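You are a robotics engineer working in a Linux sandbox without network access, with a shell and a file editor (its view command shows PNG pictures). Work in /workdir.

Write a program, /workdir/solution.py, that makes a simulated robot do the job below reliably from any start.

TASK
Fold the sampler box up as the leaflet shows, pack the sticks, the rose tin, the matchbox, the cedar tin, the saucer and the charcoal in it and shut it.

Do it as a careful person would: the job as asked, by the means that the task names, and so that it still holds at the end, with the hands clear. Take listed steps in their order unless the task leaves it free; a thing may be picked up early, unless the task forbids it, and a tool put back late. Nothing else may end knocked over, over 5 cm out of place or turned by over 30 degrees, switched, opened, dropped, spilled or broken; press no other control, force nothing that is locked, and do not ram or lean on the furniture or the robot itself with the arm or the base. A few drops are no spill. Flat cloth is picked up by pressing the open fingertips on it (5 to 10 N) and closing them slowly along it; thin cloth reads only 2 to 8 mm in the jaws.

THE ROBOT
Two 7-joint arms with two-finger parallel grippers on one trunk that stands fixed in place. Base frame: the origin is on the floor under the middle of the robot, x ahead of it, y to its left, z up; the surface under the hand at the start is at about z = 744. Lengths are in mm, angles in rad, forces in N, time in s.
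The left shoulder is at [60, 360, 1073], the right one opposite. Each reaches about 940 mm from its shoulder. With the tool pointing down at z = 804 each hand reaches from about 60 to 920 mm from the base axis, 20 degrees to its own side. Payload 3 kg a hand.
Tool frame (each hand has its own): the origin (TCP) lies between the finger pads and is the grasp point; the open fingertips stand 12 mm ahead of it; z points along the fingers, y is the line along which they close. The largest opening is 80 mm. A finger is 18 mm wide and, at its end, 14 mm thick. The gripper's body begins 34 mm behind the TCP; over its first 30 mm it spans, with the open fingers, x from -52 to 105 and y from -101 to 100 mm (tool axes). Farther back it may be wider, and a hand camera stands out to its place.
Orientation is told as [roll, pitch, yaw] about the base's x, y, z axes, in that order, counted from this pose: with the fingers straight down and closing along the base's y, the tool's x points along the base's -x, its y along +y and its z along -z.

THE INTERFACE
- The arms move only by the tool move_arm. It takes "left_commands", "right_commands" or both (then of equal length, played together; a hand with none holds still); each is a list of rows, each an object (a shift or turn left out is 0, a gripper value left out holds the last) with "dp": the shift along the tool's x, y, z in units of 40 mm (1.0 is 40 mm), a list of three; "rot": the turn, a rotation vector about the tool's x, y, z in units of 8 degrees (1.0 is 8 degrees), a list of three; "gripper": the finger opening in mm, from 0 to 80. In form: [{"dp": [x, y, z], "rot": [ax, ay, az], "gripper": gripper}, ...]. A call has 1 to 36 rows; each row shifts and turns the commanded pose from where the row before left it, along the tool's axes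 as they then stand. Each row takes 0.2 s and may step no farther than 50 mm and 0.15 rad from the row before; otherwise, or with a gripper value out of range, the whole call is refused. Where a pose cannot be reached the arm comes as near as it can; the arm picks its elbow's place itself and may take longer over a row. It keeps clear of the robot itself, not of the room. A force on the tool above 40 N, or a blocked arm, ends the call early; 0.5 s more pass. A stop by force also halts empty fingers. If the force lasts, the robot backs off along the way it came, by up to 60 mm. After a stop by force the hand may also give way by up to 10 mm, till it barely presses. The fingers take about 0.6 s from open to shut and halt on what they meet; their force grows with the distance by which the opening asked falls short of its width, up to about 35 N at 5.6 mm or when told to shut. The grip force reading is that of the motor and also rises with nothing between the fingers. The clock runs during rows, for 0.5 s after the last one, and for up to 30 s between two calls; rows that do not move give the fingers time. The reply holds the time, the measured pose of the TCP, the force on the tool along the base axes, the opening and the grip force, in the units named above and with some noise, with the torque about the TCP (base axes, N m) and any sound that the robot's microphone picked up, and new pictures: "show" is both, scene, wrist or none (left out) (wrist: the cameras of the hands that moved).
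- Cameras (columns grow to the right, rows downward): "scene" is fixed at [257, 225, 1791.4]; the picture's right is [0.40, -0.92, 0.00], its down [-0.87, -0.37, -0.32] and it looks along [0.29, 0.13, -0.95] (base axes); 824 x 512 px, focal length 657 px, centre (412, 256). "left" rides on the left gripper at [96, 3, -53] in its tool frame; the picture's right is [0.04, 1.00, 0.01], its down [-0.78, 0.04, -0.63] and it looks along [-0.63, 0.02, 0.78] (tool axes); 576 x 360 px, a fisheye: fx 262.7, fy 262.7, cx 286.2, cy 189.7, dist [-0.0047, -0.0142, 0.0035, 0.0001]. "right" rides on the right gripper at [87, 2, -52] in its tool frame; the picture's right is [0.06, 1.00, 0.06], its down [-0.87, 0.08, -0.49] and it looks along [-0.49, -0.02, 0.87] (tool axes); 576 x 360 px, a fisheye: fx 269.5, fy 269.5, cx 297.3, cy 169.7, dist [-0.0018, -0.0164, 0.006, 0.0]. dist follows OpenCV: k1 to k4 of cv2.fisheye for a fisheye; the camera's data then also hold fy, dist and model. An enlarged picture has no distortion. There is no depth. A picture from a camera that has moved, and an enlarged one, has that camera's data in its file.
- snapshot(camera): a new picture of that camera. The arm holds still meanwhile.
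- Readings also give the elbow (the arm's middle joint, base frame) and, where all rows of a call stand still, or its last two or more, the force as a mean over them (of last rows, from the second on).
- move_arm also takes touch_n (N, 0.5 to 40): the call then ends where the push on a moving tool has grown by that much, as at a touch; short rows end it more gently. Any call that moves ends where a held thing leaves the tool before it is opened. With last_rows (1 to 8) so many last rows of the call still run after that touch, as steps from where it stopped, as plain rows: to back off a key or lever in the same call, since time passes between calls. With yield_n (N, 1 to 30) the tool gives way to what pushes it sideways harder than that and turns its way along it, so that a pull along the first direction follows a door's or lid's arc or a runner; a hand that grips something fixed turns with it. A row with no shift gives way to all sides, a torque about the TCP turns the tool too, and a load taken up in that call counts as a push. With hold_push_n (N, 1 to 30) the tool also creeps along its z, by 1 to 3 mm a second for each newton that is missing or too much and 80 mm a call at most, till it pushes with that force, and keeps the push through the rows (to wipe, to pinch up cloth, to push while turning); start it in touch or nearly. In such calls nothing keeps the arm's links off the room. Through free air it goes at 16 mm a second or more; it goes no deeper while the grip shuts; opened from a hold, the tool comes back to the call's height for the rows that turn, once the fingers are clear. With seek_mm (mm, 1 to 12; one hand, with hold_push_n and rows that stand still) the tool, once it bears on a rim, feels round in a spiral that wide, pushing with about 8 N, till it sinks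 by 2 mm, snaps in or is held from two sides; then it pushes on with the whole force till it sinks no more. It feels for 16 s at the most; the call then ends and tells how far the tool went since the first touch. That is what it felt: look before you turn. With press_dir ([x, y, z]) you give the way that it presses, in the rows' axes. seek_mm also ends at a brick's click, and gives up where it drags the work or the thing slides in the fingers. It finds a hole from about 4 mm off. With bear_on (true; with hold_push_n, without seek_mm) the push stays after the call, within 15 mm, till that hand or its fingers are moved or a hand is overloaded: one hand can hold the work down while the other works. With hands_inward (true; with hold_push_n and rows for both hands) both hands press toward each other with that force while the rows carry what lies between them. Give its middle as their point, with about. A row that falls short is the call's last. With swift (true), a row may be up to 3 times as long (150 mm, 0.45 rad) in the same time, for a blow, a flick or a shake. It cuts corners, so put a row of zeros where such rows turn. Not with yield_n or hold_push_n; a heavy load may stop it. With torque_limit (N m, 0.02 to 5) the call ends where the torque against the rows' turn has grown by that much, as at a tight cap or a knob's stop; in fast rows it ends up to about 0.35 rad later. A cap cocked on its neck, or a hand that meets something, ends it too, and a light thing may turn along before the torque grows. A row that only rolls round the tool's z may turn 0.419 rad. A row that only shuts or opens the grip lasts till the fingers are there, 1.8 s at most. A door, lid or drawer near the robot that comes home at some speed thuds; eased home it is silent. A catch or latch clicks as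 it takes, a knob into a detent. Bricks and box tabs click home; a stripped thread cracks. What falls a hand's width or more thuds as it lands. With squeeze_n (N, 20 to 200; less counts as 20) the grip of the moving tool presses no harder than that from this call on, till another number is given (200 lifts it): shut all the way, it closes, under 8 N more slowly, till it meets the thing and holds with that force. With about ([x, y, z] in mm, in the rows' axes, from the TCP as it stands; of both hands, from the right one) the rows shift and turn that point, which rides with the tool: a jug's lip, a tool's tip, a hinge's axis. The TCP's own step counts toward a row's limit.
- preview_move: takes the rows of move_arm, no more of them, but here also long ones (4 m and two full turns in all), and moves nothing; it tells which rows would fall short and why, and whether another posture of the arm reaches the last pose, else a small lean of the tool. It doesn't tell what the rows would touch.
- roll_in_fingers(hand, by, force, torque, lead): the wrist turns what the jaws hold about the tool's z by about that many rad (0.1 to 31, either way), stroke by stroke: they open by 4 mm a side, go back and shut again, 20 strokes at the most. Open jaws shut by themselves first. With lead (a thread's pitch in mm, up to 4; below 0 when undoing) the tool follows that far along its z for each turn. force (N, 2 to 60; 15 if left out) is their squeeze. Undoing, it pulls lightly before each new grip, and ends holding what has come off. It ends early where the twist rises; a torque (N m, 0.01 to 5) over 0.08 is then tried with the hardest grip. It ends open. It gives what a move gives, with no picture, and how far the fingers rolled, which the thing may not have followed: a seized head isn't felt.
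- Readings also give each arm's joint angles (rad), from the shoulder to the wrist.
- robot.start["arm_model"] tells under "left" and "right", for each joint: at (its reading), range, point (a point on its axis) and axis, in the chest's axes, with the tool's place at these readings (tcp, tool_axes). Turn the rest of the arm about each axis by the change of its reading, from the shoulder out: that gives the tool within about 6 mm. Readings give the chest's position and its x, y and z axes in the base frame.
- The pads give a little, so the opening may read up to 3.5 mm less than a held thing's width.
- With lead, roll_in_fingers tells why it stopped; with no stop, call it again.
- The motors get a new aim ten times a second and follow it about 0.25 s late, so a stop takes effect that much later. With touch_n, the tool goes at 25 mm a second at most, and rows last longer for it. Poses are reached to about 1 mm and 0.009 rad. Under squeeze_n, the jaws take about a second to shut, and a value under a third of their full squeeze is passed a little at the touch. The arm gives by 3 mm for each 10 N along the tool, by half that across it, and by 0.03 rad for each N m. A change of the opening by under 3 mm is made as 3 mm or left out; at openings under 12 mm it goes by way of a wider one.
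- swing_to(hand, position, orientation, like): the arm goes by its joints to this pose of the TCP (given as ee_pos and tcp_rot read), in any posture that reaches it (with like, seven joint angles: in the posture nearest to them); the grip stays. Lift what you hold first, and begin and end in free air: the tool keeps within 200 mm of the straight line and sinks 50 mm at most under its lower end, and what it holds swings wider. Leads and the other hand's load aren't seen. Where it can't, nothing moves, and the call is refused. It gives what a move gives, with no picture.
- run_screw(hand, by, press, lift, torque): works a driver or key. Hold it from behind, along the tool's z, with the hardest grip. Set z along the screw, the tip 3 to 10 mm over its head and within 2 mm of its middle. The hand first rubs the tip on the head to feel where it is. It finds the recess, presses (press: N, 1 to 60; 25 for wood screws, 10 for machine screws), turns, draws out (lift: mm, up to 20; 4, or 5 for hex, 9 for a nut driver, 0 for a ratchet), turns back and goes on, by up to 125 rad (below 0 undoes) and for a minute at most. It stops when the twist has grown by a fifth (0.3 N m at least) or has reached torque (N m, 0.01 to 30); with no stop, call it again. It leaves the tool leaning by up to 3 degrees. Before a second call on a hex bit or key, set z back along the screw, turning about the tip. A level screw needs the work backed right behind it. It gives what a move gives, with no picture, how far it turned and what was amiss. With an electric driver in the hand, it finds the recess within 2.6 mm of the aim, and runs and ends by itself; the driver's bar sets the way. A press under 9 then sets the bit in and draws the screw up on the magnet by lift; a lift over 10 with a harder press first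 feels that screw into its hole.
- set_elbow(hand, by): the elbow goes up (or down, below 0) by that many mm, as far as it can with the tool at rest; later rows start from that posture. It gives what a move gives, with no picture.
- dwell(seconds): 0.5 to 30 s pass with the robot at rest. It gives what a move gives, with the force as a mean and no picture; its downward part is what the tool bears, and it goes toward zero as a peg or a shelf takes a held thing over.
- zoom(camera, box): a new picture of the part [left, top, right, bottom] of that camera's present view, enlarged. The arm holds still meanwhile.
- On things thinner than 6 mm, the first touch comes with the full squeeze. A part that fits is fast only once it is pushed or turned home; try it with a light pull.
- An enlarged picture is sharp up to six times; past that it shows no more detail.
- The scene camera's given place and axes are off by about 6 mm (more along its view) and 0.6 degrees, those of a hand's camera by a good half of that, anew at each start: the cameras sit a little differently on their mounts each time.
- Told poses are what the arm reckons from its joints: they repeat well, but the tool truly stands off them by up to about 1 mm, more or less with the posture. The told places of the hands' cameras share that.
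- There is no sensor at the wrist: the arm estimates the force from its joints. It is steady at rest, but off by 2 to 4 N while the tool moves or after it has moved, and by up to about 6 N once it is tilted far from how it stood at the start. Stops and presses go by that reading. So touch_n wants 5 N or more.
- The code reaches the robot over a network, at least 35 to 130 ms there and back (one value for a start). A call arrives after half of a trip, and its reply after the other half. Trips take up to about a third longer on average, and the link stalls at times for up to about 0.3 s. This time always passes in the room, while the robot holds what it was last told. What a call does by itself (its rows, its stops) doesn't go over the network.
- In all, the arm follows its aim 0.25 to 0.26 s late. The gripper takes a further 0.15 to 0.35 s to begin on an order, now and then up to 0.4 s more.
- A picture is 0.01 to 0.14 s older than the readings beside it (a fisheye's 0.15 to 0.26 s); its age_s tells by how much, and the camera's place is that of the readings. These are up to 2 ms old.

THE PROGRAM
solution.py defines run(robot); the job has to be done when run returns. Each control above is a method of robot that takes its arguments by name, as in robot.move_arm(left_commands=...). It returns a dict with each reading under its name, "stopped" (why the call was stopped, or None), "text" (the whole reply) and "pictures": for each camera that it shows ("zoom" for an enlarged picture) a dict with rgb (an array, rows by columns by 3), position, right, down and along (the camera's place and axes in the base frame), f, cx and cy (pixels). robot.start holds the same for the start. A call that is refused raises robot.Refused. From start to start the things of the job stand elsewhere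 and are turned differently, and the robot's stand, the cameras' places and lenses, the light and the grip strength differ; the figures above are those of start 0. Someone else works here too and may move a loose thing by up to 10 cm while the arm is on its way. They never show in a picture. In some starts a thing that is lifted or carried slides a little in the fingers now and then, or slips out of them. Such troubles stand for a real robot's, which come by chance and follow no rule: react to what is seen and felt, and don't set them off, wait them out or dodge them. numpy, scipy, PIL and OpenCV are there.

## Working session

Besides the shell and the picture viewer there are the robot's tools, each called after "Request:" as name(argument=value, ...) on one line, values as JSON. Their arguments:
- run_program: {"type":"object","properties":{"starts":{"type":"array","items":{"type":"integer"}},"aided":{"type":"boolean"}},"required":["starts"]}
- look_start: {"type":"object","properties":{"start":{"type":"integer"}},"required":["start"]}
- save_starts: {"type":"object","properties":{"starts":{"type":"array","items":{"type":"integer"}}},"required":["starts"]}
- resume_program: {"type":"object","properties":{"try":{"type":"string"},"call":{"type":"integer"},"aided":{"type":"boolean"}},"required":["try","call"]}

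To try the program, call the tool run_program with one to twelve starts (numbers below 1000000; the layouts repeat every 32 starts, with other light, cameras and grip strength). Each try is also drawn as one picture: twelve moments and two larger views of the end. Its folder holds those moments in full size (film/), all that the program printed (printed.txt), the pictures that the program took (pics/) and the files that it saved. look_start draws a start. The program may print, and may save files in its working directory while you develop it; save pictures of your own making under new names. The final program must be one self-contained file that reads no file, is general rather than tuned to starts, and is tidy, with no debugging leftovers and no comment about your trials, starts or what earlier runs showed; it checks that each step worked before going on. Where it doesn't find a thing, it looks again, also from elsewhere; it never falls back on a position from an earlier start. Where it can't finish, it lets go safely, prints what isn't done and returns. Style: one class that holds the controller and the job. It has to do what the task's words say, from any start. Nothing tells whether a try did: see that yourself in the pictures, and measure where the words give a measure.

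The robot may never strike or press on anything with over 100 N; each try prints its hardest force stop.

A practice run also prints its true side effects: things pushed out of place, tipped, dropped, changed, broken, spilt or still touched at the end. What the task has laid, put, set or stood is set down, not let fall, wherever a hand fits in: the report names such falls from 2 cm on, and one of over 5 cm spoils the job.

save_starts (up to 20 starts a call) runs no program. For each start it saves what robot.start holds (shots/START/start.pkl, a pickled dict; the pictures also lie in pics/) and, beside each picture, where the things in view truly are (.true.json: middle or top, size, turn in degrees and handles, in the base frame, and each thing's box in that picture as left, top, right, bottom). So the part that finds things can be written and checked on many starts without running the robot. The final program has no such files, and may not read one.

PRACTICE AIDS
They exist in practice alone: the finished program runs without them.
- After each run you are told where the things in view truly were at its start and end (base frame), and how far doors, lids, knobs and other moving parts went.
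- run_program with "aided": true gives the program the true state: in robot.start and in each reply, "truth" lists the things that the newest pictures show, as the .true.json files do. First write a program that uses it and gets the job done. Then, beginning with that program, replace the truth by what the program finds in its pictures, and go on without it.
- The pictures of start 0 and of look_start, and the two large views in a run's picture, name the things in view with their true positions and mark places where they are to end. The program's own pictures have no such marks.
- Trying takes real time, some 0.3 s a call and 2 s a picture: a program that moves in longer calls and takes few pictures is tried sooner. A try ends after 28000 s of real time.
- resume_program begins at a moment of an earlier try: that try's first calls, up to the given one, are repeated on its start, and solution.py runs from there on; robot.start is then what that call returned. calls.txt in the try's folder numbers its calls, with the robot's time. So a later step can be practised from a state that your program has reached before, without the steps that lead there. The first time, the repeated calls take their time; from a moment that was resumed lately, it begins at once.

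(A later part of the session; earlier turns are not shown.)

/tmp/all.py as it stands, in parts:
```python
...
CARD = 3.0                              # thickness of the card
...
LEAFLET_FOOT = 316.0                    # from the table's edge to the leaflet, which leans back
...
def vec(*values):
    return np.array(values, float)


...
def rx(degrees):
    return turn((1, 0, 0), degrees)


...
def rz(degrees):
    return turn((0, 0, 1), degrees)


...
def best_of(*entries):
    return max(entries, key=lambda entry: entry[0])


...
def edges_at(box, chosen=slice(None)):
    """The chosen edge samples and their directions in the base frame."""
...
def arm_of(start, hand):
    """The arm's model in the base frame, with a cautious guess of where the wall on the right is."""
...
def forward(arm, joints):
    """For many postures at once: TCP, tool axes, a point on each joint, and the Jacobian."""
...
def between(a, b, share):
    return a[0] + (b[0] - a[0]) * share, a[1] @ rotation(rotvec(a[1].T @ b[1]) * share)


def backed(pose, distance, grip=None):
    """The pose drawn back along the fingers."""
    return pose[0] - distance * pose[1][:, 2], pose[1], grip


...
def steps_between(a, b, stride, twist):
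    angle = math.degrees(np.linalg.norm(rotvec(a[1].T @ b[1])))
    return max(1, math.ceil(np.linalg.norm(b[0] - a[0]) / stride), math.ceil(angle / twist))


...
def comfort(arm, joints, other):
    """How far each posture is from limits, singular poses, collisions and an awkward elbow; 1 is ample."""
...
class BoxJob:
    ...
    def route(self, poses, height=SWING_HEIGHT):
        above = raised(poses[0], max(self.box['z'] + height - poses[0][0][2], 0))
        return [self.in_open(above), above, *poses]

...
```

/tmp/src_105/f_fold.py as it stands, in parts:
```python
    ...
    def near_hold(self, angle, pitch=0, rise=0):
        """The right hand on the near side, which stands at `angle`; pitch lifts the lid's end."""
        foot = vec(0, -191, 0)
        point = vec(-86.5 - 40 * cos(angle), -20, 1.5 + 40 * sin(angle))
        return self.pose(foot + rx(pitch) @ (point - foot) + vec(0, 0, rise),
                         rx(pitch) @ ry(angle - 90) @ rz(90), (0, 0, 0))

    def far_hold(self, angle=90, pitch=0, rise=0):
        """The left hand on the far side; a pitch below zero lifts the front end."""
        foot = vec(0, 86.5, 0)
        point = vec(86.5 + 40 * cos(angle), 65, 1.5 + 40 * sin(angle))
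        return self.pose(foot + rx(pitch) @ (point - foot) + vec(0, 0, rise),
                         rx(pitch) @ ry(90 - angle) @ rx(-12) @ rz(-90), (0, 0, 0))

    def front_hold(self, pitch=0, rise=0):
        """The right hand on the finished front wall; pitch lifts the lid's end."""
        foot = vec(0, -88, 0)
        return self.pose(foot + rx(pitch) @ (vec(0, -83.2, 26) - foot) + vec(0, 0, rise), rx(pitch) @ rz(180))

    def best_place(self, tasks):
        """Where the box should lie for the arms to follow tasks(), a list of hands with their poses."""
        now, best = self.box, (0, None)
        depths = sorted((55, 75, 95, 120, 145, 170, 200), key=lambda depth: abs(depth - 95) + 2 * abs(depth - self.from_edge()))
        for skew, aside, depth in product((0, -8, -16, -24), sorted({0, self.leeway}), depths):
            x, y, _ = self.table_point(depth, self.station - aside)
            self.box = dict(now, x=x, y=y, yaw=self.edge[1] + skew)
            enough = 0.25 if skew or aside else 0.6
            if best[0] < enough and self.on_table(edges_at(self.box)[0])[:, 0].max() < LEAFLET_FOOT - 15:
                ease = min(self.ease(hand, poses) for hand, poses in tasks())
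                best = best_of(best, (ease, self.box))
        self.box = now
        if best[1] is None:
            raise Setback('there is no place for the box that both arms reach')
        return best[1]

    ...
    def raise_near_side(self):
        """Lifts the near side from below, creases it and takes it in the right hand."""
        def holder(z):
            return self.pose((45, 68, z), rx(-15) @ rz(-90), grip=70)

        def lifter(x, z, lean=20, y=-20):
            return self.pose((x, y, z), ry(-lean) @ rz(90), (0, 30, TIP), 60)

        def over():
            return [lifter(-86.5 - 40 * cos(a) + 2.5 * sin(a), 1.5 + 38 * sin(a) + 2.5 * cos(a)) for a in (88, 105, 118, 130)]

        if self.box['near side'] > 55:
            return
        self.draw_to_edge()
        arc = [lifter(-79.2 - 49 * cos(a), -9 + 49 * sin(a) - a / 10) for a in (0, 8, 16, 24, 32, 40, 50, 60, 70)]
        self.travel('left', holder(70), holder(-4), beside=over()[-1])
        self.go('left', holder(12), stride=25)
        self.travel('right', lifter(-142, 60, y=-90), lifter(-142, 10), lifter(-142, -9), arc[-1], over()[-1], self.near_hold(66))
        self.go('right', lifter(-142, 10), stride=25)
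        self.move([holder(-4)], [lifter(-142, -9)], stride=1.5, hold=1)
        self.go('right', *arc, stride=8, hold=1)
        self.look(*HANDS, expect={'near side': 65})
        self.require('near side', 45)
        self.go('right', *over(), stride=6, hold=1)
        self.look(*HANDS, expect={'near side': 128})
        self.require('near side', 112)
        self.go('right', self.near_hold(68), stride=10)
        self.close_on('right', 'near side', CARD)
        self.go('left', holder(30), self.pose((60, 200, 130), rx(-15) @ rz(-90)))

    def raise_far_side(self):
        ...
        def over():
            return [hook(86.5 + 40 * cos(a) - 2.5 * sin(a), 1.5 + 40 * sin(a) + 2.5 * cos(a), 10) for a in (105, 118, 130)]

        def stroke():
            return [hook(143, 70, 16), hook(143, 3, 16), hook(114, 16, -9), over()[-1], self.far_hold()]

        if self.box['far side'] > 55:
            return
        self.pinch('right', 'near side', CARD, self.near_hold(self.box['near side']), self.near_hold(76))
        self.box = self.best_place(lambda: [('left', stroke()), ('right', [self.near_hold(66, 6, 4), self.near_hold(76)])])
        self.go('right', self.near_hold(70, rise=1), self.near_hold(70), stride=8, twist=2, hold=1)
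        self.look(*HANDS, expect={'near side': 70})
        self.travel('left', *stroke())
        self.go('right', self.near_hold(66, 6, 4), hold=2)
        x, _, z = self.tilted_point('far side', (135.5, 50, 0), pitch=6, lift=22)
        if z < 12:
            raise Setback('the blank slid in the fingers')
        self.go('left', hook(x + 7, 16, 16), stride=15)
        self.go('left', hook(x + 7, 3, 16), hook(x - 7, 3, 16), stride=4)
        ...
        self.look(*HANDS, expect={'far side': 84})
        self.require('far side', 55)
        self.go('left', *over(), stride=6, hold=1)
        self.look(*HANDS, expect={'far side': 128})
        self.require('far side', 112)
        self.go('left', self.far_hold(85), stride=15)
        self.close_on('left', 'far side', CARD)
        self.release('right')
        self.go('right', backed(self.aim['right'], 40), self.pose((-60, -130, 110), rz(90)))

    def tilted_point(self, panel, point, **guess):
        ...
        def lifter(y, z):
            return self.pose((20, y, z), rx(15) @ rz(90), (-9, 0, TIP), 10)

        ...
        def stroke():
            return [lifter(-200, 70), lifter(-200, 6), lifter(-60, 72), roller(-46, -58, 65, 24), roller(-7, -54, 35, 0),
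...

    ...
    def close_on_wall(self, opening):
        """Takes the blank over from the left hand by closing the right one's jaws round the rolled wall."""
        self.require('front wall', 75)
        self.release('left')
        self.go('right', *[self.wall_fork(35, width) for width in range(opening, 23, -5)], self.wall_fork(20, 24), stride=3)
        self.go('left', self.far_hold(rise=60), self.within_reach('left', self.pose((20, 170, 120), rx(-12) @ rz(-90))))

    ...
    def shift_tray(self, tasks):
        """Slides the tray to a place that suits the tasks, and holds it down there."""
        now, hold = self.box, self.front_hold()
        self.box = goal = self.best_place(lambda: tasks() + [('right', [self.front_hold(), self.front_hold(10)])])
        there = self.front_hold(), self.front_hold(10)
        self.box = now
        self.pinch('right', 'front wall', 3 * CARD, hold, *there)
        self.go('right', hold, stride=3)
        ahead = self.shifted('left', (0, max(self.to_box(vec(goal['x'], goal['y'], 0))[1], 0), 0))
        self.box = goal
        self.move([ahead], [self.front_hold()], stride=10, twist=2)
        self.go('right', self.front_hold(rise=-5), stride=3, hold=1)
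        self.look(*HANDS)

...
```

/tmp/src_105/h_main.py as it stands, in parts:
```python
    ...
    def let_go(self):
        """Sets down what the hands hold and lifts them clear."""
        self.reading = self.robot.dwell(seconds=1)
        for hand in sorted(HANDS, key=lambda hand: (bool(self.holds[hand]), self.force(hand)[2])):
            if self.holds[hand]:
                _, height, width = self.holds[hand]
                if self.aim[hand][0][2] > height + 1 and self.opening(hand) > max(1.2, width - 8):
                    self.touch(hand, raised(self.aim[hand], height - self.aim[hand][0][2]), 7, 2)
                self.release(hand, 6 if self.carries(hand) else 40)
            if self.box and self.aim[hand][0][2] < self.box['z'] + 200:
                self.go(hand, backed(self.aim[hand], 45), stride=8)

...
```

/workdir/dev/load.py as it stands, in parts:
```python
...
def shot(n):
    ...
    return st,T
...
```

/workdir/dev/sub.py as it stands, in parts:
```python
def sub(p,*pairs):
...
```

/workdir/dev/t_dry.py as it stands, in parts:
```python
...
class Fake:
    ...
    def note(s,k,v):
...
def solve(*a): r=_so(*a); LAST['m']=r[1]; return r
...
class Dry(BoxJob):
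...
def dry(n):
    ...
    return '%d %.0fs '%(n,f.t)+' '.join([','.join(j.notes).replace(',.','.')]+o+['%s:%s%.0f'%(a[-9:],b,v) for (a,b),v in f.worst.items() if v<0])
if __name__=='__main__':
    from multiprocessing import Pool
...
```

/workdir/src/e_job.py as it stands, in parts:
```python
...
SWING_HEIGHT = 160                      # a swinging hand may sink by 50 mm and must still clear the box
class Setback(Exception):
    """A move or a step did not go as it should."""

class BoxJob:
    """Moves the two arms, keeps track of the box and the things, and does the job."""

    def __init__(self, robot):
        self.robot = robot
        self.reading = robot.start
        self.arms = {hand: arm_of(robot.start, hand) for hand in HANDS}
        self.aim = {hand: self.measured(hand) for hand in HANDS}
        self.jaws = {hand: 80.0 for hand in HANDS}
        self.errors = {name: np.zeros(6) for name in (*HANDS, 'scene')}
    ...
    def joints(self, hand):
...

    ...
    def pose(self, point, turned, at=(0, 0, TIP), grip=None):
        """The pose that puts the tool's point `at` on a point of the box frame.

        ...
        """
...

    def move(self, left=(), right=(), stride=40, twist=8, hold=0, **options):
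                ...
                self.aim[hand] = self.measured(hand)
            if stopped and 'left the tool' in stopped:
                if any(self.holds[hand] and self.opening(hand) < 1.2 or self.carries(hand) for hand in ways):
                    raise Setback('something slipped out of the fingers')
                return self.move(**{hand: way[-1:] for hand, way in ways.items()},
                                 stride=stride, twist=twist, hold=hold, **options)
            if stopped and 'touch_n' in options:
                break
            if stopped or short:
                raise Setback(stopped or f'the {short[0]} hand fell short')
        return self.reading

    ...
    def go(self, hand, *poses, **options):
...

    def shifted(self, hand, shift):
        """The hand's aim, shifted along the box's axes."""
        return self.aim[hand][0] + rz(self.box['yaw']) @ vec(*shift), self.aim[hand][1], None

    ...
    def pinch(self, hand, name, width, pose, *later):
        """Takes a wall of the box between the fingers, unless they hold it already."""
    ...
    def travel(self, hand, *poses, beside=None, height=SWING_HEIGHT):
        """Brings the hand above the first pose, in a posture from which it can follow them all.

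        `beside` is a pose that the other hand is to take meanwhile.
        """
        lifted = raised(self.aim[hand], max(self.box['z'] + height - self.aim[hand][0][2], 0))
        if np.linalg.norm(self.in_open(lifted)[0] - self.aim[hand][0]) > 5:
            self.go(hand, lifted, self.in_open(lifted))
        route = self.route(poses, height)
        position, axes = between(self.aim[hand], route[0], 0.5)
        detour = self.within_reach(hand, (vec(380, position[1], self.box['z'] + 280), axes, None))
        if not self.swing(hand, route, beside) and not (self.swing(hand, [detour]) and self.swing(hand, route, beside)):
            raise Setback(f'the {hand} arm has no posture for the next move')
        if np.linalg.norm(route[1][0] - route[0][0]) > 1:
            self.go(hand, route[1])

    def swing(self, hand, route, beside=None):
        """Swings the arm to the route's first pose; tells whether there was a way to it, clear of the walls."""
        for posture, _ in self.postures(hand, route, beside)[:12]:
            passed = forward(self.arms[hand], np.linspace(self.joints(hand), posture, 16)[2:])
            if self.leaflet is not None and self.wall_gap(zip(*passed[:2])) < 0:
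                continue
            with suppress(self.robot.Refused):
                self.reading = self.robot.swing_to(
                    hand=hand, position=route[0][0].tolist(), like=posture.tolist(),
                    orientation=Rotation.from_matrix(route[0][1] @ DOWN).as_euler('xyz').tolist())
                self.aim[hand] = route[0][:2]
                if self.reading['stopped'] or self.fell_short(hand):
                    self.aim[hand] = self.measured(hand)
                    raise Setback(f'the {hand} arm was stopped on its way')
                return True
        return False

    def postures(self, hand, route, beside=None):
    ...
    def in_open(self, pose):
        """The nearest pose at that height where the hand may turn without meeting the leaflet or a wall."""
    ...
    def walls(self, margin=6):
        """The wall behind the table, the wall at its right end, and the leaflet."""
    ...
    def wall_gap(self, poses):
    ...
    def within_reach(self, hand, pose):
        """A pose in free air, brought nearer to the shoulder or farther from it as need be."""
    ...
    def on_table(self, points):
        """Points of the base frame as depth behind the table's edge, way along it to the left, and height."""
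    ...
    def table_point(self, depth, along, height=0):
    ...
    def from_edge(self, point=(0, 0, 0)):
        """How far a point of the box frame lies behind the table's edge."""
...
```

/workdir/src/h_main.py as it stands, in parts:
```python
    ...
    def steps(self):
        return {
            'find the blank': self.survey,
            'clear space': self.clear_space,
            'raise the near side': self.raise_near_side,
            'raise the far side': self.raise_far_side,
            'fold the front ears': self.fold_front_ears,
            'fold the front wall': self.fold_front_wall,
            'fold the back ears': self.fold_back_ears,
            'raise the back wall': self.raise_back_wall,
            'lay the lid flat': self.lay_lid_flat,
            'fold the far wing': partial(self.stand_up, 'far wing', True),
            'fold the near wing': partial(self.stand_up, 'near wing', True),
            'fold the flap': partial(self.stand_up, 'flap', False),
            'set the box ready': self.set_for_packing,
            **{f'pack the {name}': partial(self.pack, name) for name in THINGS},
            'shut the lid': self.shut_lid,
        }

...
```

```bash
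cd /workdir; sed -n 28,60p runs/106_start371/log.txt | cut -c1-200; grep -h DRIFT runs/09[0-9]_*/log.txt runs/10*_*/log.txt | cut -c1-220 | head -50
```

```text
    m #43 take:4 r[-30 -259 26] F[-0 1 1] w60.0 c358
    m #44 take:5 r[-31 -259 4] F[-1 0 1] w60.0 c362
    m #45 take:7 r[-31 -259 4] F[-1 0 1] w35.4 c362
    m #47 carry:19 r[-31 -259 38] F[-1 1 -0] w35.4 c357
  H #48 [0.0 0.0 0.0] mat[-0.9 -0.2 0.0]y-0 w35.4
    m #49 carry:21 r[39 -263 38] F[-1 1 0] w35.4 c332
  H #50 [0.0 0.0 0.0] mat[-0.9 0.6 -0.0]y-0 w35.4
    m #51 set_down:3 r[39 -263 32] F[-2 0 1] w35.4 c332
    m #52 set_down:4 r[39 -263 7] F[-1 1 -0] w35.4 c332
    m #53 set_down:6 r[39 -263 7] F[-1 1 -0] w35.4 c332
    m #54 set_down:7 r[38 -263 4] F[-0 0 0] w35.4 c333
    m #55 set_down:8 r[38 -263 4] F[-1 0 0] w39.4 c333
    m #56 set_down:9 r[39 -263 29] F[-1 1 0] w39.4 c329
    m #57 set_down:10 r[38 -264 99] F[-1 0 1] w39.4 c347
    m #58 review:5 l[-289 566 258] F[1 0 0] w0.0 c340
    m #59 travel l[-20 231 270] F[-1 -0 1] w0.0 [-0.6 0.1 1.0 2.1 -0.1 1.0 -1.4] [166 348 1382]
    m #60 review:5 r[38 -264 258] F[-1 0 -0] w39.4 c298
    m #61 travel r[-20 -110 270] F[-1 -1 -0] w39.4 [1.6 -0.5 -1.2 2.4 -0.5 1.0 -0.5] [143 -469 1369]
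    m #62 review:6 l[-20 230 270] F[-0 1 0] w79.5 r[-20 -110 270] F[-1 -0 -0] w79.4 c193
  L #64 review:7 0.93 mv[0 0 0] err[0.8 -1.0 -0.5] y0.2
== raise_near_side MARK 65 84s
    m #66 travel l[91 319 148] F[-0 -1 1] w79.5 [-0.7 0.9 1.1 1.8 -0.9 1.0 0.5] [316 469 1244]
    m #67 travel r[97 -167 150] F[-1 0 2] w79.4 [2.1 -0.4 -2.0 2.4 -1.5 0.5 -1.5] [211 -462 1344]
    m #68 draw_to_edge:16 l[90 318 15] F[0 -0 1] w0.0 r[96 -167 19] F[-0 0 1] w0.0 c337
    m #69 draw_to_edge:16 l[90 319 1] F[0 -1 2] w0.0 r[97 -167 4] F[-2 0 1] w0.0 c340
    m #70 draw_to_edge:16 l[86 319 1] F[1 -1 1] w0.0 r[91 -167 5] F[-1 0 1] w0.0 c341
    m #71 draw_to_edge:18 l[85 319 2] F[1 -1 1] w0.0 r[91 -167 5] F[-1 0 -0] w0.0 c374
    m #72 draw_to_edge:19 l[89 319 112] F[-0 -1 -0] w0.0 r[95 -167 114] F[-1 0 1] w0.0 c360
  L #74 draw_to_edge:20 0.92 mv[0 -7 -0] err[0.5 -0.3 -0.5] y0.3
    m #75 raise_near_sid:15 l[86 327 149] F[1 -0 2] w0.0 c368
    m #76 travel l[45 67 148] F[1 0 2] w0.0 [-0.6 1.1 1.3 2.0 -1.1 0.9 -0.4] [345 455 1202]
    m #77 raise_near_sid:16 l[45 68 12] F[1 -1 2] w69.6 c201
    m #78 raise_near_sid:17 r[97 -159 150] F[1 -1 1] w0.0 c200
  ! DRIFT #149 r [0.073, 0.305, 0.38, 2.519, 0.501, 0.236, -1.532] pred [1.55, 0.46, -1.04, 2.57, -1.84, -0.14, 1.0] got [1.826, 0.691, -1.218, 2.738, -1.054, -0.37, 0.396]
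  ! DRIFT #494 l [2.59, -0.691, -2.395, 2.328, -0.447, 0.216, 0.614] pred [2.72, -0.55, -2.46, 2.31, -0.46, 0.36, 0.73] got [2.585, -0.635, -2.339, 2.281, -0.689, 0.433, 0.895]
  ! DRIFT #147 r [0.567, 0.422, 0.073, 2.253, 0.534, 0.38, -1.51] pred [1.65, 0.51, -0.81, 2.62, -0.3, -0.13, -0.39] got [1.67, 0.517, -0.789, 2.627, -0.159, -0.141, -0.485]
  ! DRIFT #165 r [0.97, 0.279, -0.194, 2.477, 0.873, 0.312, -1.611] pred [2.07, 0.47, -1.03, 2.77, -0.33, -0.07, -0.12] got [2.094, 0.483, -1.009, 2.775, -0.136, -0.086, -0.255]
  ! DRIFT #126 r [-0.616, 0.274, 1.077, 2.758, -0.176, 0.112, -0.827] pred [-1.46, 0.29, 1.94, 2.77, -0.17, 0.33, -0.8] got [-1.4, 0.33, 1.855, 2.758, -0.295, 0.346, -0.71]
  ! DRIFT #148 r [0.424, 0.354, 0.152, 2.365, 0.524, 0.293, -1.358] pred [1.6, 0.43, -0.86, 2.59, -0.81, 0.02, 0.21] got [1.67, 0.461, -0.908, 2.608, -0.658, -0.003, 0.094]
  ! DRIFT #542 l [2.653, -0.757, -2.351, 2.304, -0.564, 0.284, 0.565] pred [2.77, -0.61, -2.4, 2.3, -0.58, 0.4, 0.69] got [2.63, -0.721, -2.271, 2.265, -0.841, 0.489, 0.864]
  ! DRIFT #264 l [1.239, 0.014, -0.934, 2.602, 0.016, 0.534, 0.141] pred [1.01, 0.25, -0.72, 2.55, 0.88, 0.54, -0.64] got [0.86, 0.218, -0.583, 2.56, 0.822, 0.504, -0.611]
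  ! DRIFT #132 r [0.7, 0.318, -0.115, 2.428, 0.822, 0.312, -1.606] pred [1.81, 0.49, -0.94, 2.74, -0.16, -0.1, -0.29] got [1.824, 0.501, -0.923, 2.742, -0.037, -0.106, -0.379]
  ! DRIFT #138 r [0.661, 0.372, 0.051, 2.337, 0.618, 0.326, -1.501] pred [1.82, 0.5, -0.89, 2.66, -0.36, -0.1, -0.22] got [1.824, 0.504, -0.867, 2.667, -0.225, -0.112, -0.328]
  ! DRIFT #303 l [0.918, 0.661, -0.904, 2.56, 0.464, 0.426, 0.18] pred [0.81, -0.21, -1.24, 2.72, -0.45, 0.5, 0.54] got [0.899, -0.145, -1.295, 2.724, -0.319, 0.476, 0.449]
  ! DRIFT #174 l [2.506, -0.888, -2.15, 2.611, -1.11, 0.476, -0.335] pred [2.45, -0.7, -2.02, 2.57, -1.13, 0.4, -0.32] got [2.33, -0.92, -1.918, 2.546, -1.349, 0.599, -0.213]
  ! DRIFT #69 l [2.763, -1.162, -2.068, 1.885, -0.923, 1.012, -0.599] pred [2.79, -0.94, -2.21, 2.15, -1.45, 0.58, -0.15] got [2.681, -1.077, -2.094, 2.138, -1.545, 0.724, -0.147]
  ! DRIFT #94 r [1.112, -0.07, -0.328, 2.913, -1.67, 0.216, 1.403] pred [1.15, -0.46, -0.32, 3.04, -1.07, 0.4, 0.79] got [1.489, -0.522, -0.691, 3.032, -1.264, 0.557, 0.92]
  ! DRIFT #161 l [2.505, -0.946, -2.063, 2.594, -1.178, 0.555, -0.234] pred [2.44, -0.8, -1.92, 2.54, -1.19, 0.52, -0.24] got [2.388, -0.92, -1.869, 2.524, -1.293, 0.632, -0.197]
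  ! DRIFT #127 r [0.675, 0.374, 0.031, 2.335, 0.621, 0.339, -1.51] pred [1.81, 0.5, -0.88, 2.66, -0.34, -0.1, -0.25] got [1.833, 0.51, -0.867, 2.676, -0.185, -0.127, -0.365]
  ! DRIFT #285 l [0.761, -0.024, -0.656, 2.628, -0.026, 0.532, 0.297] pred [0.66, 0.18, -0.56, 2.61, 0.86, 0.45, -0.51] got [0.489, 0.162, -0.4, 2.615, 0.801, 0.428, -0.476]
  ! DRIFT #373 r [0.445, 1.388, -0.613, 0.874, 1.492, 0.62, 1.901] pred [1.02, 0.73, -0.59, 2.02, 2.79, 0.18, 0.88] got [1.091, 0.763, -0.642, 2.03, 2.721, 0.185, 1.004]
  ! DRIFT #146 r [0.354, 0.281, 0.155, 2.513, 0.707, 0.258, -1.625] pred [1.82, 0.56, -1.14, 2.78, -0.82, -0.23, 0.19] got [1.822, 0.546, -1.107, 2.805, -0.646, -0.234, 0.056]
  ! DRIFT #502 r [-1.161, 0.469, 1.14, 2.662, 1.145, 0.48, -2.597] pred [-1.7, -0.13, 1.7, 2.68, 1.39, 1.01, -2.56] got [-1.41, -0.169, 1.407, 2.686, 1.393, 1.035, -2.548]
  ! DRIFT #258 r [0.134, 0.658, 0.304, 1.941, 0.131, 0.497, -1.403] pred [1.08, 0.57, -0.56, 2.42, -0.46, -0.15, -0.55] got [1.087, 0.576, -0.539, 2.426, -0.332, -0.173, -0.649]
  ! DRIFT #147 r [0.358, 0.281, 0.154, 2.513, 0.723, 0.26, -1.641] pred [1.82, 0.55, -1.13, 2.79, -0.76, -0.24, 0.14] got [1.831, 0.546, -1.107, 2.808, -0.627, -0.234, 0.04]
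  ! DRIFT #116 r [-0.494, 0.356, 0.895, 2.719, -0.586, 0.08, -0.494] pred [-1.2, 0.35, 1.65, 2.75, -0.45, 0.3, -0.57] got [-1.18, 0.396, 1.607, 2.744, -0.574, 0.319, -0.485]
  ! DRIFT #102 r [1.216, 0.351, -0.559, 2.499, -2.03, 0.051, 1.274] pred [0.99, 0.37, -0.36, 2.59, -1.02, 0.05, 0.2] got [1.653, 0.829, -1.058, 2.316, -1.852, -0.545, 1.283]
  ! DRIFT #112 r [1.66, 0.714, -1.0, 2.382, -1.847, -0.319, 1.267] pred [1.39, 0.67, -1.17, 2.27, -2.24, -0.58, 1.24] got [0.859, 0.38, -0.447, 2.215, -2.862, -0.569, 1.854]
  ! DRIFT #166 r [0.942, 0.295, -0.18, 2.456, 0.864, 0.325, -1.639] pred [2.03, 0.47, -0.99, 2.77, -0.21, -0.1, -0.25] got [2.04, 0.485, -0.96, 2.775, -0.056, -0.117, -0.36]
```

```bash
cd /workdir; dev/py <<'E'
from load import *
st,T=shot(19)
a=arm_of(st,'right'); print(a['range']); 
q=vec(1.216, 0.351, -0.559, 2.499, -2.03, 0.051, 1.274)[None]
print(np.linalg.svd(forward(a,q)[3],compute_uv=False), comfort(a,q,None))
print(forward(a,q)[0], forward(a,q)[2])
E
```

```text
[[-2.9  2.9]
 [-1.7  1.7]
 [-2.9  2.9]
 [ 0.1  3. ]
 [-2.9  2.9]
 [-0.6  3.1]
 [-3.6  2.1]]
[[2.  1.6 1.2 0.3 0.2 0.1]] [0.8]
[[371.  -80.9 797.5]] [[[  60.1 -360.  1073. ]
  [  60.1 -360.  1073. ]
  [  97.8 -258.1 1369.8]
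  [ 161.7 -211.7 1345.7]
  [ 360.1 -128.3 1017.2]
  [ 360.1 -128.3 1017.2]
  [ 329.9  -86.7  888.4]]]
```

```bash
cd /workdir/dev; cat > t_q6.py <<'E'
from t_dry import *
import t_dry
_ck=Fake.check
def ck(s):
    _ck(s)
    if s.tag=='raise the far side':
        q=s.q['right']; s.note('q6',abs(q[0,5])*100-1000); s.note('sv',np.linalg.svd(forward(s.A['right'],q)[3],compute_uv=False)[0,-1]*1000-1000)
Fake.check=ck
os.environ['TO']='fold the front ears'
if __name__=='__main__':
    from multiprocessing import Pool
    import re
    for l in Pool(2).imap(dry,range(32)): print(re.sub(r'(q6|sv)(-\d+)',lambda m:m[1]+'=%d'%(int(m[2])+1000),l).replace('far side:',''),flush=True)
E
time OMP_NUM_THREADS=1 python3 t_q6.py
```

```text
0 118s ro,sa,95  q6=72  sv=149
1 93s ch,95  q6=51  sv=155
2 93s ce,95  q6=65  sv=144  elbow-1
3 70s 95 near side:platr-6  q6=0  sv=89
4 116s sa,ch,95  q6=67  sv=176
5 93s ce,95  q6=63  sv=146
6 70s 95  q6=0  sv=100
7 139s st,sa,ch,95  q6=54  sv=169  elbow-1
8 114s ro,ce,95  q6=58  sv=115
9 93s ma,95  q6=29  sv=57
10 55s 95  q6=6  sv=59
11 118s st,ce,95  q6=20  sv=94
12 93s ro,95 near side:clear-2  q6=79  sv=144
13 71s 95  q6=62  sv=107
14 94s ch,95  q6=44  sv=135  elbow-1
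15 113s sa,ch,95  q6=11  sv=70
16 93s ch,75  q6=46  sv=95
17 95s st,95  q6=69  sv=153  elbow-1
18 93s ma,95  q6=30  sv=87
19 96s ma,95  q6=0  sv=34
20 116s ma,ce,95 ear space:elbow-1  q6=25  sv=101
21 71s 95  q6=57  sv=110  elbow-1
22 95s Lch,95 :wall-10 ear space:SINKl-19 near side:SINKl-16  q6=43  sv=158
23 95s ma,95  q6=55  sv=126  elbow-2
24 116s ma,sa,95 ear space:elbow-1 near side:leafr-5  q6=59  sv=117
25 70s 95  q6=73  sv=110
26 113s ce,ch,95  q6=1  sv=97
27 92s ro,95  q6=62  sv=98  elbow-1
28 94s sa,95  q6=73  sv=154
29 95s ma,95  q6=81  sv=158
30 70s 95  q6=59  sv=86  elbow-1
31 70s 95  q6=76  sv=161
real	0m40.977s
user	1m18.841s
sys	0m0.325s
```

```bash
cd /workdir; dev/py <<'E'
from sub import *
sub('src/f_fold.py',
'''    def best_place(self, tasks):
        """Where the box should lie for the arms to follow tasks(), a list of hands with their poses."""
        now, best = self.box, (0, None)
        depths = sorted((55, 75, 95, 120, 145, 170, 200), key=lambda depth: abs(depth - 95) + 2 * abs(depth - self.from_edge()))
        for skew, aside, depth in product((0, -8, -16, -24), sorted({0, self.leeway}), depths):
            x, y, _ = self.table_point(depth, self.station - aside)
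            self.box = dict(now, x=x, y=y, yaw=self.edge[1] + skew)
            enough = 0.25 if skew or aside else 0.6
            if best[0] < enough and self.on_table(edges_at(self.box)[0])[:, 0].max() < LEAFLET_FOOT - 15:
                ease = min(self.ease(hand, poses) for hand, poses in tasks())
                best = best_of(best, (ease, self.box))
        self.box = now
        if best[1] is None:
''','''    def tilting(self):
        return [self.near_hold(70), self.near_hold(66, 6, 4), self.near_hold(76)]

    def work_place(self, depth=95, aside=0, skew=0):
        x, y, _ = self.table_point(depth, self.station - aside)
        return dict(self.box, x=x, y=y, yaw=self.edge[1] + skew)

    def as_if(self, box, plan):
        """What plan() would give with the box at another place."""
        now, self.box = self.box, box
        planned, self.box = plan(), now
        return planned

    def best_place(self, tasks):
        """Where the box should lie for the arms to follow tasks(), a list of hands with their poses."""
        best = 0, None
        depths = sorted((55, 75, 95, 120, 145, 170, 200), key=lambda depth: abs(depth - 95) + 2 * abs(depth - self.from_edge()))
        for skew, aside, depth in product((0, -8, -16, -24), sorted({0, self.leeway}), depths):
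            box, enough = self.work_place(depth, aside, skew), 0.25 if skew or aside else 0.6
            if best[0] < enough and self.on_table(edges_at(box)[0])[:, 0].max() < LEAFLET_FOOT - 15:
                best = best_of(best, (min(self.ease(hand, poses) for hand, poses in self.as_if(box, tasks)), box))
        if best[1] is None:
''',
'''        self.travel('right', lifter(-142, 60, y=-90), lifter(-142, 10), lifter(-142, -9), arc[-1], over()[-1], self.near_hold(66))
''','''        self.travel('right', lifter(-142, 60, y=-90), lifter(-142, 10), lifter(-142, -9), arc[-1], over()[-1], self.near_hold(66),
                    *self.as_if(self.work_place(), self.tilting))
''',
'''        self.pinch('right', 'near side', CARD, self.near_hold(self.box['near side']), self.near_hold(76))
        self.box = self.best_place(lambda: [('left', stroke()), ('right', [self.near_hold(66, 6, 4), self.near_hold(76)])])
''','''        goal = self.best_place(lambda: [('left', stroke()), ('right', self.tilting())])
        self.pinch('right', 'near side', CARD, self.near_hold(self.box['near side']), *self.as_if(goal, self.tilting))
        self.box = goal
''',
'''        now, hold = self.box, self.front_hold()
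        self.box = goal = self.best_place(lambda: tasks() + [('right', [self.front_hold(), self.front_hold(10)])])
        there = self.front_hold(), self.front_hold(10)
        self.box = now
        self.pinch('right', 'front wall', 3 * CARD, hold, *there)
        self.go('right', hold, stride=3)
''','''        def holds():
            return [self.front_hold(), self.front_hold(10)]

        goal = self.best_place(lambda: tasks() + [('right', holds())])
        self.pinch('right', 'front wall', 3 * CARD, self.front_hold(), *self.as_if(goal, holds))
        self.go('right', self.front_hold(), stride=3)
''',
'''        self.go('right', backed(self.aim['right'], 40), self.pose((-60, -130, 110), rz(90)))
''','''        self.withdraw('right', backed(self.aim['right'], 40), self.pose((-60, -130, 110), rz(90)))
''',
'''        self.go('left', holder(30), self.pose((60, 200, 130), rx(-15) @ rz(-90)))
''','''        self.withdraw('left', holder(30), self.pose((60, 200, 130), rx(-15) @ rz(-90)))
''',
'''        self.go('left', self.far_hold(rise=60), self.within_reach(''','''        self.withdraw('left', self.far_hold(rise=60), self.within_reach(''')
sub('src/e_job.py',
'''class BoxJob:
''','''class Shortfall(Setback):
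    """An arm came as near to a pose as it could, without reaching it."""


class BoxJob:
''',
'''            if stopped or short:
                raise Setback(stopped or f'the {short[0]} hand fell short')
''','''            if stopped or short:
                raise Setback(stopped) if stopped else Shortfall(f'the {short[0]} hand fell short')
''',
'''    def shifted(self, hand, shift):
''','''    def withdraw(self, hand, *poses, **options):
        """Leads a hand away from the work, as far as its arm's posture allows."""
        with suppress(Shortfall):
            self.go(hand, *poses, **options)

    def shifted(self, hand, shift):
''',
'''            self.go(hand, lifted, self.in_open(lifted))
''','''            self.withdraw(hand, lifted, self.in_open(lifted))
''',
'''        """Swings the arm to the route's first pose; tells whether there was a way to it, clear of the walls."""
        for posture, _ in self.postures(hand, route, beside)[:12]:
            passed = forward(self.arms[hand], np.linspace(self.joints(hand), posture, 16)[2:])
            if self.leaflet is not None and self.wall_gap(zip(*passed[:2])) < 0:
                continue
''','''        """Swings the arm to the route's first pose; tells whether there was a way to it, clear of the walls and the box."""
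        lowest = min(self.aim[hand][0][2] - 10, self.box['z'] + 90)
        for posture, _ in self.postures(hand, route, beside)[:12]:
            places, axes, _, _ = forward(self.arms[hand], np.linspace(self.joints(hand), posture, 16)[2:])
            if self.leaflet is not None and (self.wall_gap(zip(places, axes)) < 0 or places[:, 2].min() < lowest):
                continue
''')
sub('src/h_main.py','''                self.go(hand, backed(self.aim[hand], 45), stride=8)''','''                self.withdraw(hand, backed(self.aim[hand], 45), stride=8)''')
E
cd dev; time OMP_NUM_THREADS=1 python3 t_q6.py
```

```text
0 118s ro,sa,95  q6=72  sv=149
1 93s ch,95  q6=51  sv=155
2 93s ce,95  q6=65  sv=144  elbow-1
3 70s 95 near side:platr-6  q6=1  sv=91
4 116s sa,ch,95  q6=67  sv=176
5 93s ce,95  q6=63  sv=146
6 70s 95  q6=0  sv=100
7 139s st,sa,ch,95  q6=54  sv=169  elbow-1
8 114s ro,ce,95  q6=58  sv=115
9 93s ma,95  q6=29  sv=57
10 55s 95  q6=6  sv=59
11 118s st,ce,95  q6=20  sv=94
12 93s ro,95 near side:clear-2  q6=79  sv=144
13 71s 95  q6=62  sv=107
14 94s ch,95  q6=44  sv=135  elbow-1
15 113s sa,ch,95  q6=17  sv=84
16 93s ch,75  q6=46  sv=95
17 95s st,95  q6=69  sv=153  elbow-1
18 93s ma,95  q6=30  sv=87
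19 96s ma,95  q6=7  sv=56
20 116s ma,ce,95 ear space:elbow-1  q6=25  sv=101
21 71s 95  q6=57  sv=110  elbow-1
22 95s Lch,95 :wall-10 ear space:SINKl-6 near side:SINKl-5  q6=43  sv=158
23 95s ma,95  q6=55  sv=126  elbow-2
24 116s ma,sa,95 ear space:elbow-1 near side:leafr-5  q6=59  sv=117
25 70s 95  q6=73  sv=110
26 113s ce,ch,95  q6=1  sv=97
27 92s ro,95  q6=62  sv=98  elbow-1
28 94s sa,95  q6=73  sv=154
29 95s ma,95  q6=81  sv=158
30 70s 95  q6=59  sv=86  elbow-1
31 70s 95  q6=76  sv=161
real	0m42.392s
user	1m20.982s
sys	0m0.290s
```

```bash
cd /workdir/dev; cat > t_q7.py <<'E'
from t_dry import *
import t_dry
_p=Dry.postures
def P(s,hand,route,beside=None):
    r=_p(s,hand,route,beside)
    if s.robot.tag=='raise the near side' and hand=='right' and len(route)>9:
        arm=s.arms[hand]; seen=[]
        for q,w in r:
            if any(abs(q-x).max()<.15 for x in seen): continue
            seen.append(q); j=q[None]; sv=[]
            for a,b in zip(route,route[1:]):
                n=steps_between(a,b,30,8); m=1
                for k in range(n):
                    j=solve(arm,j,between(a,b,(k+1)/n),3)[0]; m=min(m,np.linalg.svd(forward(arm,j)[3],compute_uv=False)[0,-1])
                sv.append(int(m*1000))
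            print('   ',q.round(1),'%.2f'%w,sv,j[0].round(1))
            if len(seen)>7: break
    return r
Dry.postures=P
os.environ['TO']='raise the far side'
for n in (19,9,10): print(dry(n))
E
time OMP_NUM_THREADS=1 python3 t_q7.py
```

```text
    [ 0.8 -0.2 -0.3  2.9 -1.   0.3 -0. ] 0.50 [95, 64, 69, 81, 79, 82, 79, 76, 75, 58] [ 0.8  0.4 -0.2  2.6 -1.2  0.1  0.3]
    [ 0.6 -0.2 -0.   2.9 -0.9  0.3 -0.1] 0.48 [81, 65, 79, 100, 93, 94, 95, 92, 90, 76] [ 0.6  0.4  0.   2.5 -1.3  0.2  0.4]
    [ 0.9 -0.2 -0.4  2.9 -1.   0.3 -0. ] 0.21 [104, 60, 62, 67, 66, 75, 67, 63, 63, 39] [ 1.   0.4 -0.3  2.6 -1.   0.   0.2]
    [ 0.3 -0.2  0.2  2.9 -0.8  0.2 -0.2] 0.43 [64, 53, 91, 126, 112, 114, 117, 113, 110, 95] [ 0.3  0.4  0.3  2.5 -1.4  0.3  0.4]
    [ 0.2 -0.2  0.4  2.9 -0.7  0.2 -0.2] 0.34 [55, 43, 99, 143, 127, 130, 134, 126, 123, 109] [ 0.   0.4  0.6  2.5 -1.5  0.4  0.5]
    [ 2.8  0.4 -2.   2.9  0.4  0.2 -1. ] 0.07 [65, 40, 76, 143, 122, 130, 127, 115, 102, 106] [ 1.3  0.4 -0.5  2.7 -0.  -0.  -0.6]
    [-1.3  0.6  1.8  2.8 -1.5  0.8  0.2] 0.12 [99, 79, 116, 170, 159, 166, 158, 151, 134, 141] [-0.5  0.8  1.1  2.5 -1.7  0.8  0.5]
    [ 2.7  0.4 -1.8  2.9  0.7  0.2 -1.2] 0.09 [72, 40, 66, 121, 106, 113, 109, 97, 90, 89] [ 1.4  0.4 -0.5  2.7  0.3 -0.  -0.9]
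19 74s ma
    [ 0.3 -0.2  0.4  2.9 -0.7  0.2 -0.2] 0.51 [67, 52, 94, 133, 122, 125, 128, 131, 121, 115] [ 0.2  0.4  0.5  2.5 -1.3  0.4  0.5]
    [ 0.5 -0.2  0.2  2.8 -0.8  0.3 -0.2] 0.54 [78, 63, 87, 117, 110, 112, 113, 119, 110, 103] [ 0.4  0.4  0.3  2.5 -1.2  0.3  0.4]
    [ 1.2 -0.2 -0.6  2.8 -1.   0.4 -0. ] 0.63 [127, 62, 60, 51, 62, 85, 58, 76, 50, 77] [ 1.1  0.4 -0.3  2.5 -0.8  0.1  0.1]
    [ 0.6 -0.2  0.   2.8 -0.8  0.3 -0.1] 0.56 [89, 69, 82, 103, 100, 102, 102, 109, 100, 94] [ 0.6  0.4  0.1  2.5 -1.1  0.3  0.4]
    [ 1.7 -0.3 -1.1  2.8 -1.2  0.5  0.1] 0.65 [96, 56, 84, 109, 96, 100, 95, 101, 91, 85] [ 1.1  0.4 -0.3  2.6 -0.7  0.1  0.1]
    [ 0.8 -0.2 -0.2  2.8 -0.9  0.3 -0.1] 0.59 [103, 69, 75, 86, 86, 93, 89, 96, 87, 84] [ 0.8  0.4 -0.1  2.5 -1.   0.2  0.3]
    [ 1.4 -0.2 -0.7  2.8 -1.1  0.4  0. ] 0.47 [129, 58, 54, 49, 61, 86, 51, 76, 43, 79] [ 1.1  0.4 -0.3  2.5 -0.8  0.1  0.1]
    [ 0.2 -0.2  0.5  2.9 -0.6  0.2 -0.3] 0.28 [57, 38, 103, 153, 139, 143, 147, 142, 132, 129] [-0.   0.5  0.8  2.5 -1.4  0.5  0.5]
9 71s ma
    [ 1.4 -0.3 -0.6  2.9 -1.   0.6  0.4] 0.41 [134, 94, 93, 88, 93, 103, 100, 87, 66, 71] [ 1.3  0.3 -0.4  2.6 -0.8  0.1  0.3]
    [ 1.6 -0.4 -0.8  2.9 -1.1  0.7  0.4] 0.41 [124, 100, 96, 101, 102, 108, 104, 93, 43, 76] [ 1.3  0.3 -0.5  2.7 -0.8  0.1  0.3]
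    [ 1.2 -0.3 -0.3  2.9 -0.9  0.5  0.3] 0.37 [133, 88, 91, 95, 98, 103, 103, 92, 83, 77] [ 1.1  0.3 -0.2  2.6 -1.   0.2  0.4]
    [ 1.  -0.3 -0.2  2.9 -0.8  0.5  0.2] 0.35 [125, 85, 91, 103, 104, 106, 107, 98, 91, 83] [ 0.9  0.3 -0.1  2.6 -1.1  0.2  0.5]
    [ 0.9 -0.3  0.   2.9 -0.7  0.5  0.2] 0.32 [114, 80, 90, 113, 110, 110, 113, 104, 98, 90] [ 0.7  0.3  0.1  2.6 -1.1  0.2  0.5]
    [ 0.7 -0.3  0.2  2.9 -0.6  0.4  0.1] 0.29 [98, 66, 89, 129, 117, 119, 123, 114, 109, 98] [ 0.4  0.3  0.4  2.6 -1.3  0.3  0.6]
    [ 0.5 -0.3  0.4  2.9 -0.5  0.4  0. ] 0.22 [88, 50, 86, 141, 123, 126, 131, 122, 115, 108] [ 0.1  0.4  0.6  2.6 -1.4  0.4  0.6]
    [ 1.7 -0.4 -0.9  2.9 -1.1  0.7  0.5] 0.33 [113, 81, 87, 125, 113, 115, 115, 107, 102, 85] [ 1.3  0.3 -0.5  2.7 -0.8  0.1  0.2]
10 34s 
real	0m5.709s
user	0m5.532s
sys	0m0.067s
```

```bash
cd /workdir/dev
time OMP_NUM_THREADS=1 timeout 570 python3 t_dry.py $(seq 0 15)
```

```text
0 353s ro,sa,95.,55.,145,95,145,120,95/-24,120 FAIL fold the flap the left arm has no posture for the next move [1686, 1088] near wing:SINKl-2
1 565s ch,95..........,st,ro,ma,ce,ce,sa,ch
2 570s ce,95...,120,95..,200..,st,ro,ma,ce,sa,ch,ch  far side:elbow-1
3 600s 95,95/-8,95,145.,95..,200..,st,ro,ma,ce,ce,sa,sa,ch,ch near side:platr-6 ront ears:limr-1 ront wall:SINKr-2
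4 610s sa,ch,95..........,st,ro,ro,ma,ce,ce,sa,ch
5 589s ce,95..........,st,ro,ro,ma,ma,ce,sa,ch  rose tin:limr-7
6 527s 95,145,95........,st,ro,ma,ce,sa,ch
7 612s st,sa,ch,95.......,120..,st,ro,ma,ma,ce,sa,ch  far side:elbow-1
8 568s ro,ce,95...,75......,st,ro,ma,ce,sa,ch
9 546s ma,95,145,95.....,145..,st,ro,ma,ce,sa,ch
10 558s 95,145,95.....,145..,st,ro,ma,ma,ce,sa,sa,ch ront ears:limr-4
11 617s st,ce,95..........,st,ro,ro,ma,ce,sa,sa,ch  rose tin:limr-1
12 567s ro,95..........,st,ro,ma,ce,sa,ch,ch near side:clear-2
13 525s 95...,120,95..,200..,st,ro,ma,ce,sa,ch
14 567s ch,95..........,st,ro,ma,ce,ce,sa,ch  far side:elbow-1
15 566s sa,ch,95.......,145..,st,ro,ma,ce,sa,ch
real	2m4.283s
user	3m55.090s
sys	0m0.288s
```

```bash
cd /workdir/dev; time OMP_NUM_THREADS=1 timeout 570 python3 t_dry.py $(seq 16 31)
```

```text
16 570s ch,75.......,120..,st,ro,ma,ma,ce,sa,ch back ears:liml-6
17 546s st,95.......,170..,st,ro,ma,ce,sa,ch  far side:elbow-1
18 548s ma,95...,170,95,170,120,200..,st,ro,ma,ce,sa,ch near wing:SINKl-8
19 550s ma,95,145,95........,st,ro,ma,ce,sa,ch
20 566s ma,ce,95.......,120..,st,ro,ma,ce,sa,ch ear space:elbow-1 near wing:selfl-2
21 547s 95..........,st,ro,ma,ce,sa,ch,ch  far side:elbow-1
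22 299s Lch,95...,145,95,145,120,170 FAIL fold the near wing the left arm has no posture for the next move [1686, 1088] :wall-10 ear space:SINKl-6 near side:SINKl-5
23 572s ma,95.......,200..,st,ro,ma,ce,ce,sa,ch  far side:elbow-2
24 588s ma,sa,95.......,120..,st,ro,ma,ce,sa,ch,ch ear space:elbow-1 near side:leafr-5
25 527s 95,120,95.,170,95,145,120,200..,st,ro,ma,ce,sa,ch ront ears:elbow-1
26 589s ce,ch,95,145,95,120,170,95,145,120,200..,st,st,ro,ma,ce,sa,ch he sticks:limr-0
27 544s ro,95..........,st,ro,ma,ce,sa,ch  far side:elbow-1
28 545s sa,95.......,170..,st,ro,ma,ce,sa,ch back ears:clear-12
29 564s ma,95..........,st,ro,ma,ma,ce,sa,ch ront ears:elbow-1
30 549s 95,75..,95...,145..,st,ro,ma,ma,ce,sa,ch  far side:elbow-1 ront ears:elbow-1 near wing:selfl-3
31 545s 95.......,120..,st,ro,ma,ce,ce,sa,ch
real	1m59.880s
user	3m51.117s
sys	0m0.383s
```

```bash
cd /workdir; dev/py <<'E'
from sub import *
sub('src/e_job.py',
'''        """Swings the arm to the route's first pose; tells whether there was a way to it, clear of the walls and the box."""
        lowest = min(self.aim[hand][0][2] - 10, self.box['z'] + 90)
''','''        """Swings the arm to the route's first pose; tells whether there was a way to it, clear of the walls.

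        A hand that could not be lifted first must not sink on the way.
        """
        height = self.aim[hand][0][2]
        lowest = height - 10 if height < self.box['z'] + SWING_HEIGHT - 20 else 0
''')
E
grep -n "height=" src/*.py | cut -c1-170; cd dev; time OMP_NUM_THREADS=1 timeout 570 python3 t_dry.py 0 22 18 3; cd ..; MF=8 dev/build
```

```text
src/e_job.py:181:    def travel(self, hand, *poses, beside=None, height=SWING_HEIGHT):
src/e_job.py:223:    def route(self, poses, height=SWING_HEIGHT):
src/e_job.py:326:                self.travel(hand, self.within_reach(hand, self.pose((-20, y + shift, 270), rz(yaw))), height=270)
src/e_job.py:338:    def table_point(self, depth, along, height=0):
src/e_job.py:362:                self.travel(hand, self.within_reach(hand, self.pose((x, y, height), rz(sign * yaw))), height=100)
src/f_fold.py:171:    def ear_stroke(self, hand, sign, way=BACK_EAR_WAY, height=20):
src/f_fold.py:379:        self.travel('left', *arc, presser(0, 10), height=250)
0 632s ro,sa,95.,55.,145,95,145,120,95/-24,120.,Lst,Lst,ro,Lma,Lma,Lce,sa,Lch near wing:SINKl-2  the flap:jumpl-7  the flap:SINKl-57
22 627s Lch,95...,145,95,145,120,170..,Lst,Lro,ro,Lma,Lma,Lce,Lsa,Lch,Lch :wall-10 ear space:SINKl-19 near side:SINKl-16 near wing:clear-8 near wing:SINKl-210  the flap:liml-10
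18 548s ma,95...,170,95,170,120,200..,st,ro,ma,ce,sa,ch near wing:SINKl-8
3 600s 95,95/-8,95,145.,95..,200..,st,ro,ma,ce,ce,sa,sa,ch,ch near side:platr-6 ront ears:limr-1 ront wall:SINKr-3
real	0m43.713s
user	1m15.321s
sys	0m0.152s
```

```bash
cd /workdir; tail -3 solution.py | cut -c1-200; grep -c "def withdraw" solution.py; grep -n "lowest" solution.py | head
```

```text
    s.robot.seen=set(); s.robot.views=[]; [s.view(c) for c in cams or HANDS]; s.note(tag)
Dev.peek=peek
MAXFAIL=8
1
1098:        lowest = height - 10 if height < self.box['z'] + SWING_HEIGHT - 20 else 0
1101:            if self.leaflet is not None and (self.wall_gap(zip(places, axes)) < 0 or places[:, 2].min() < lowest):
```

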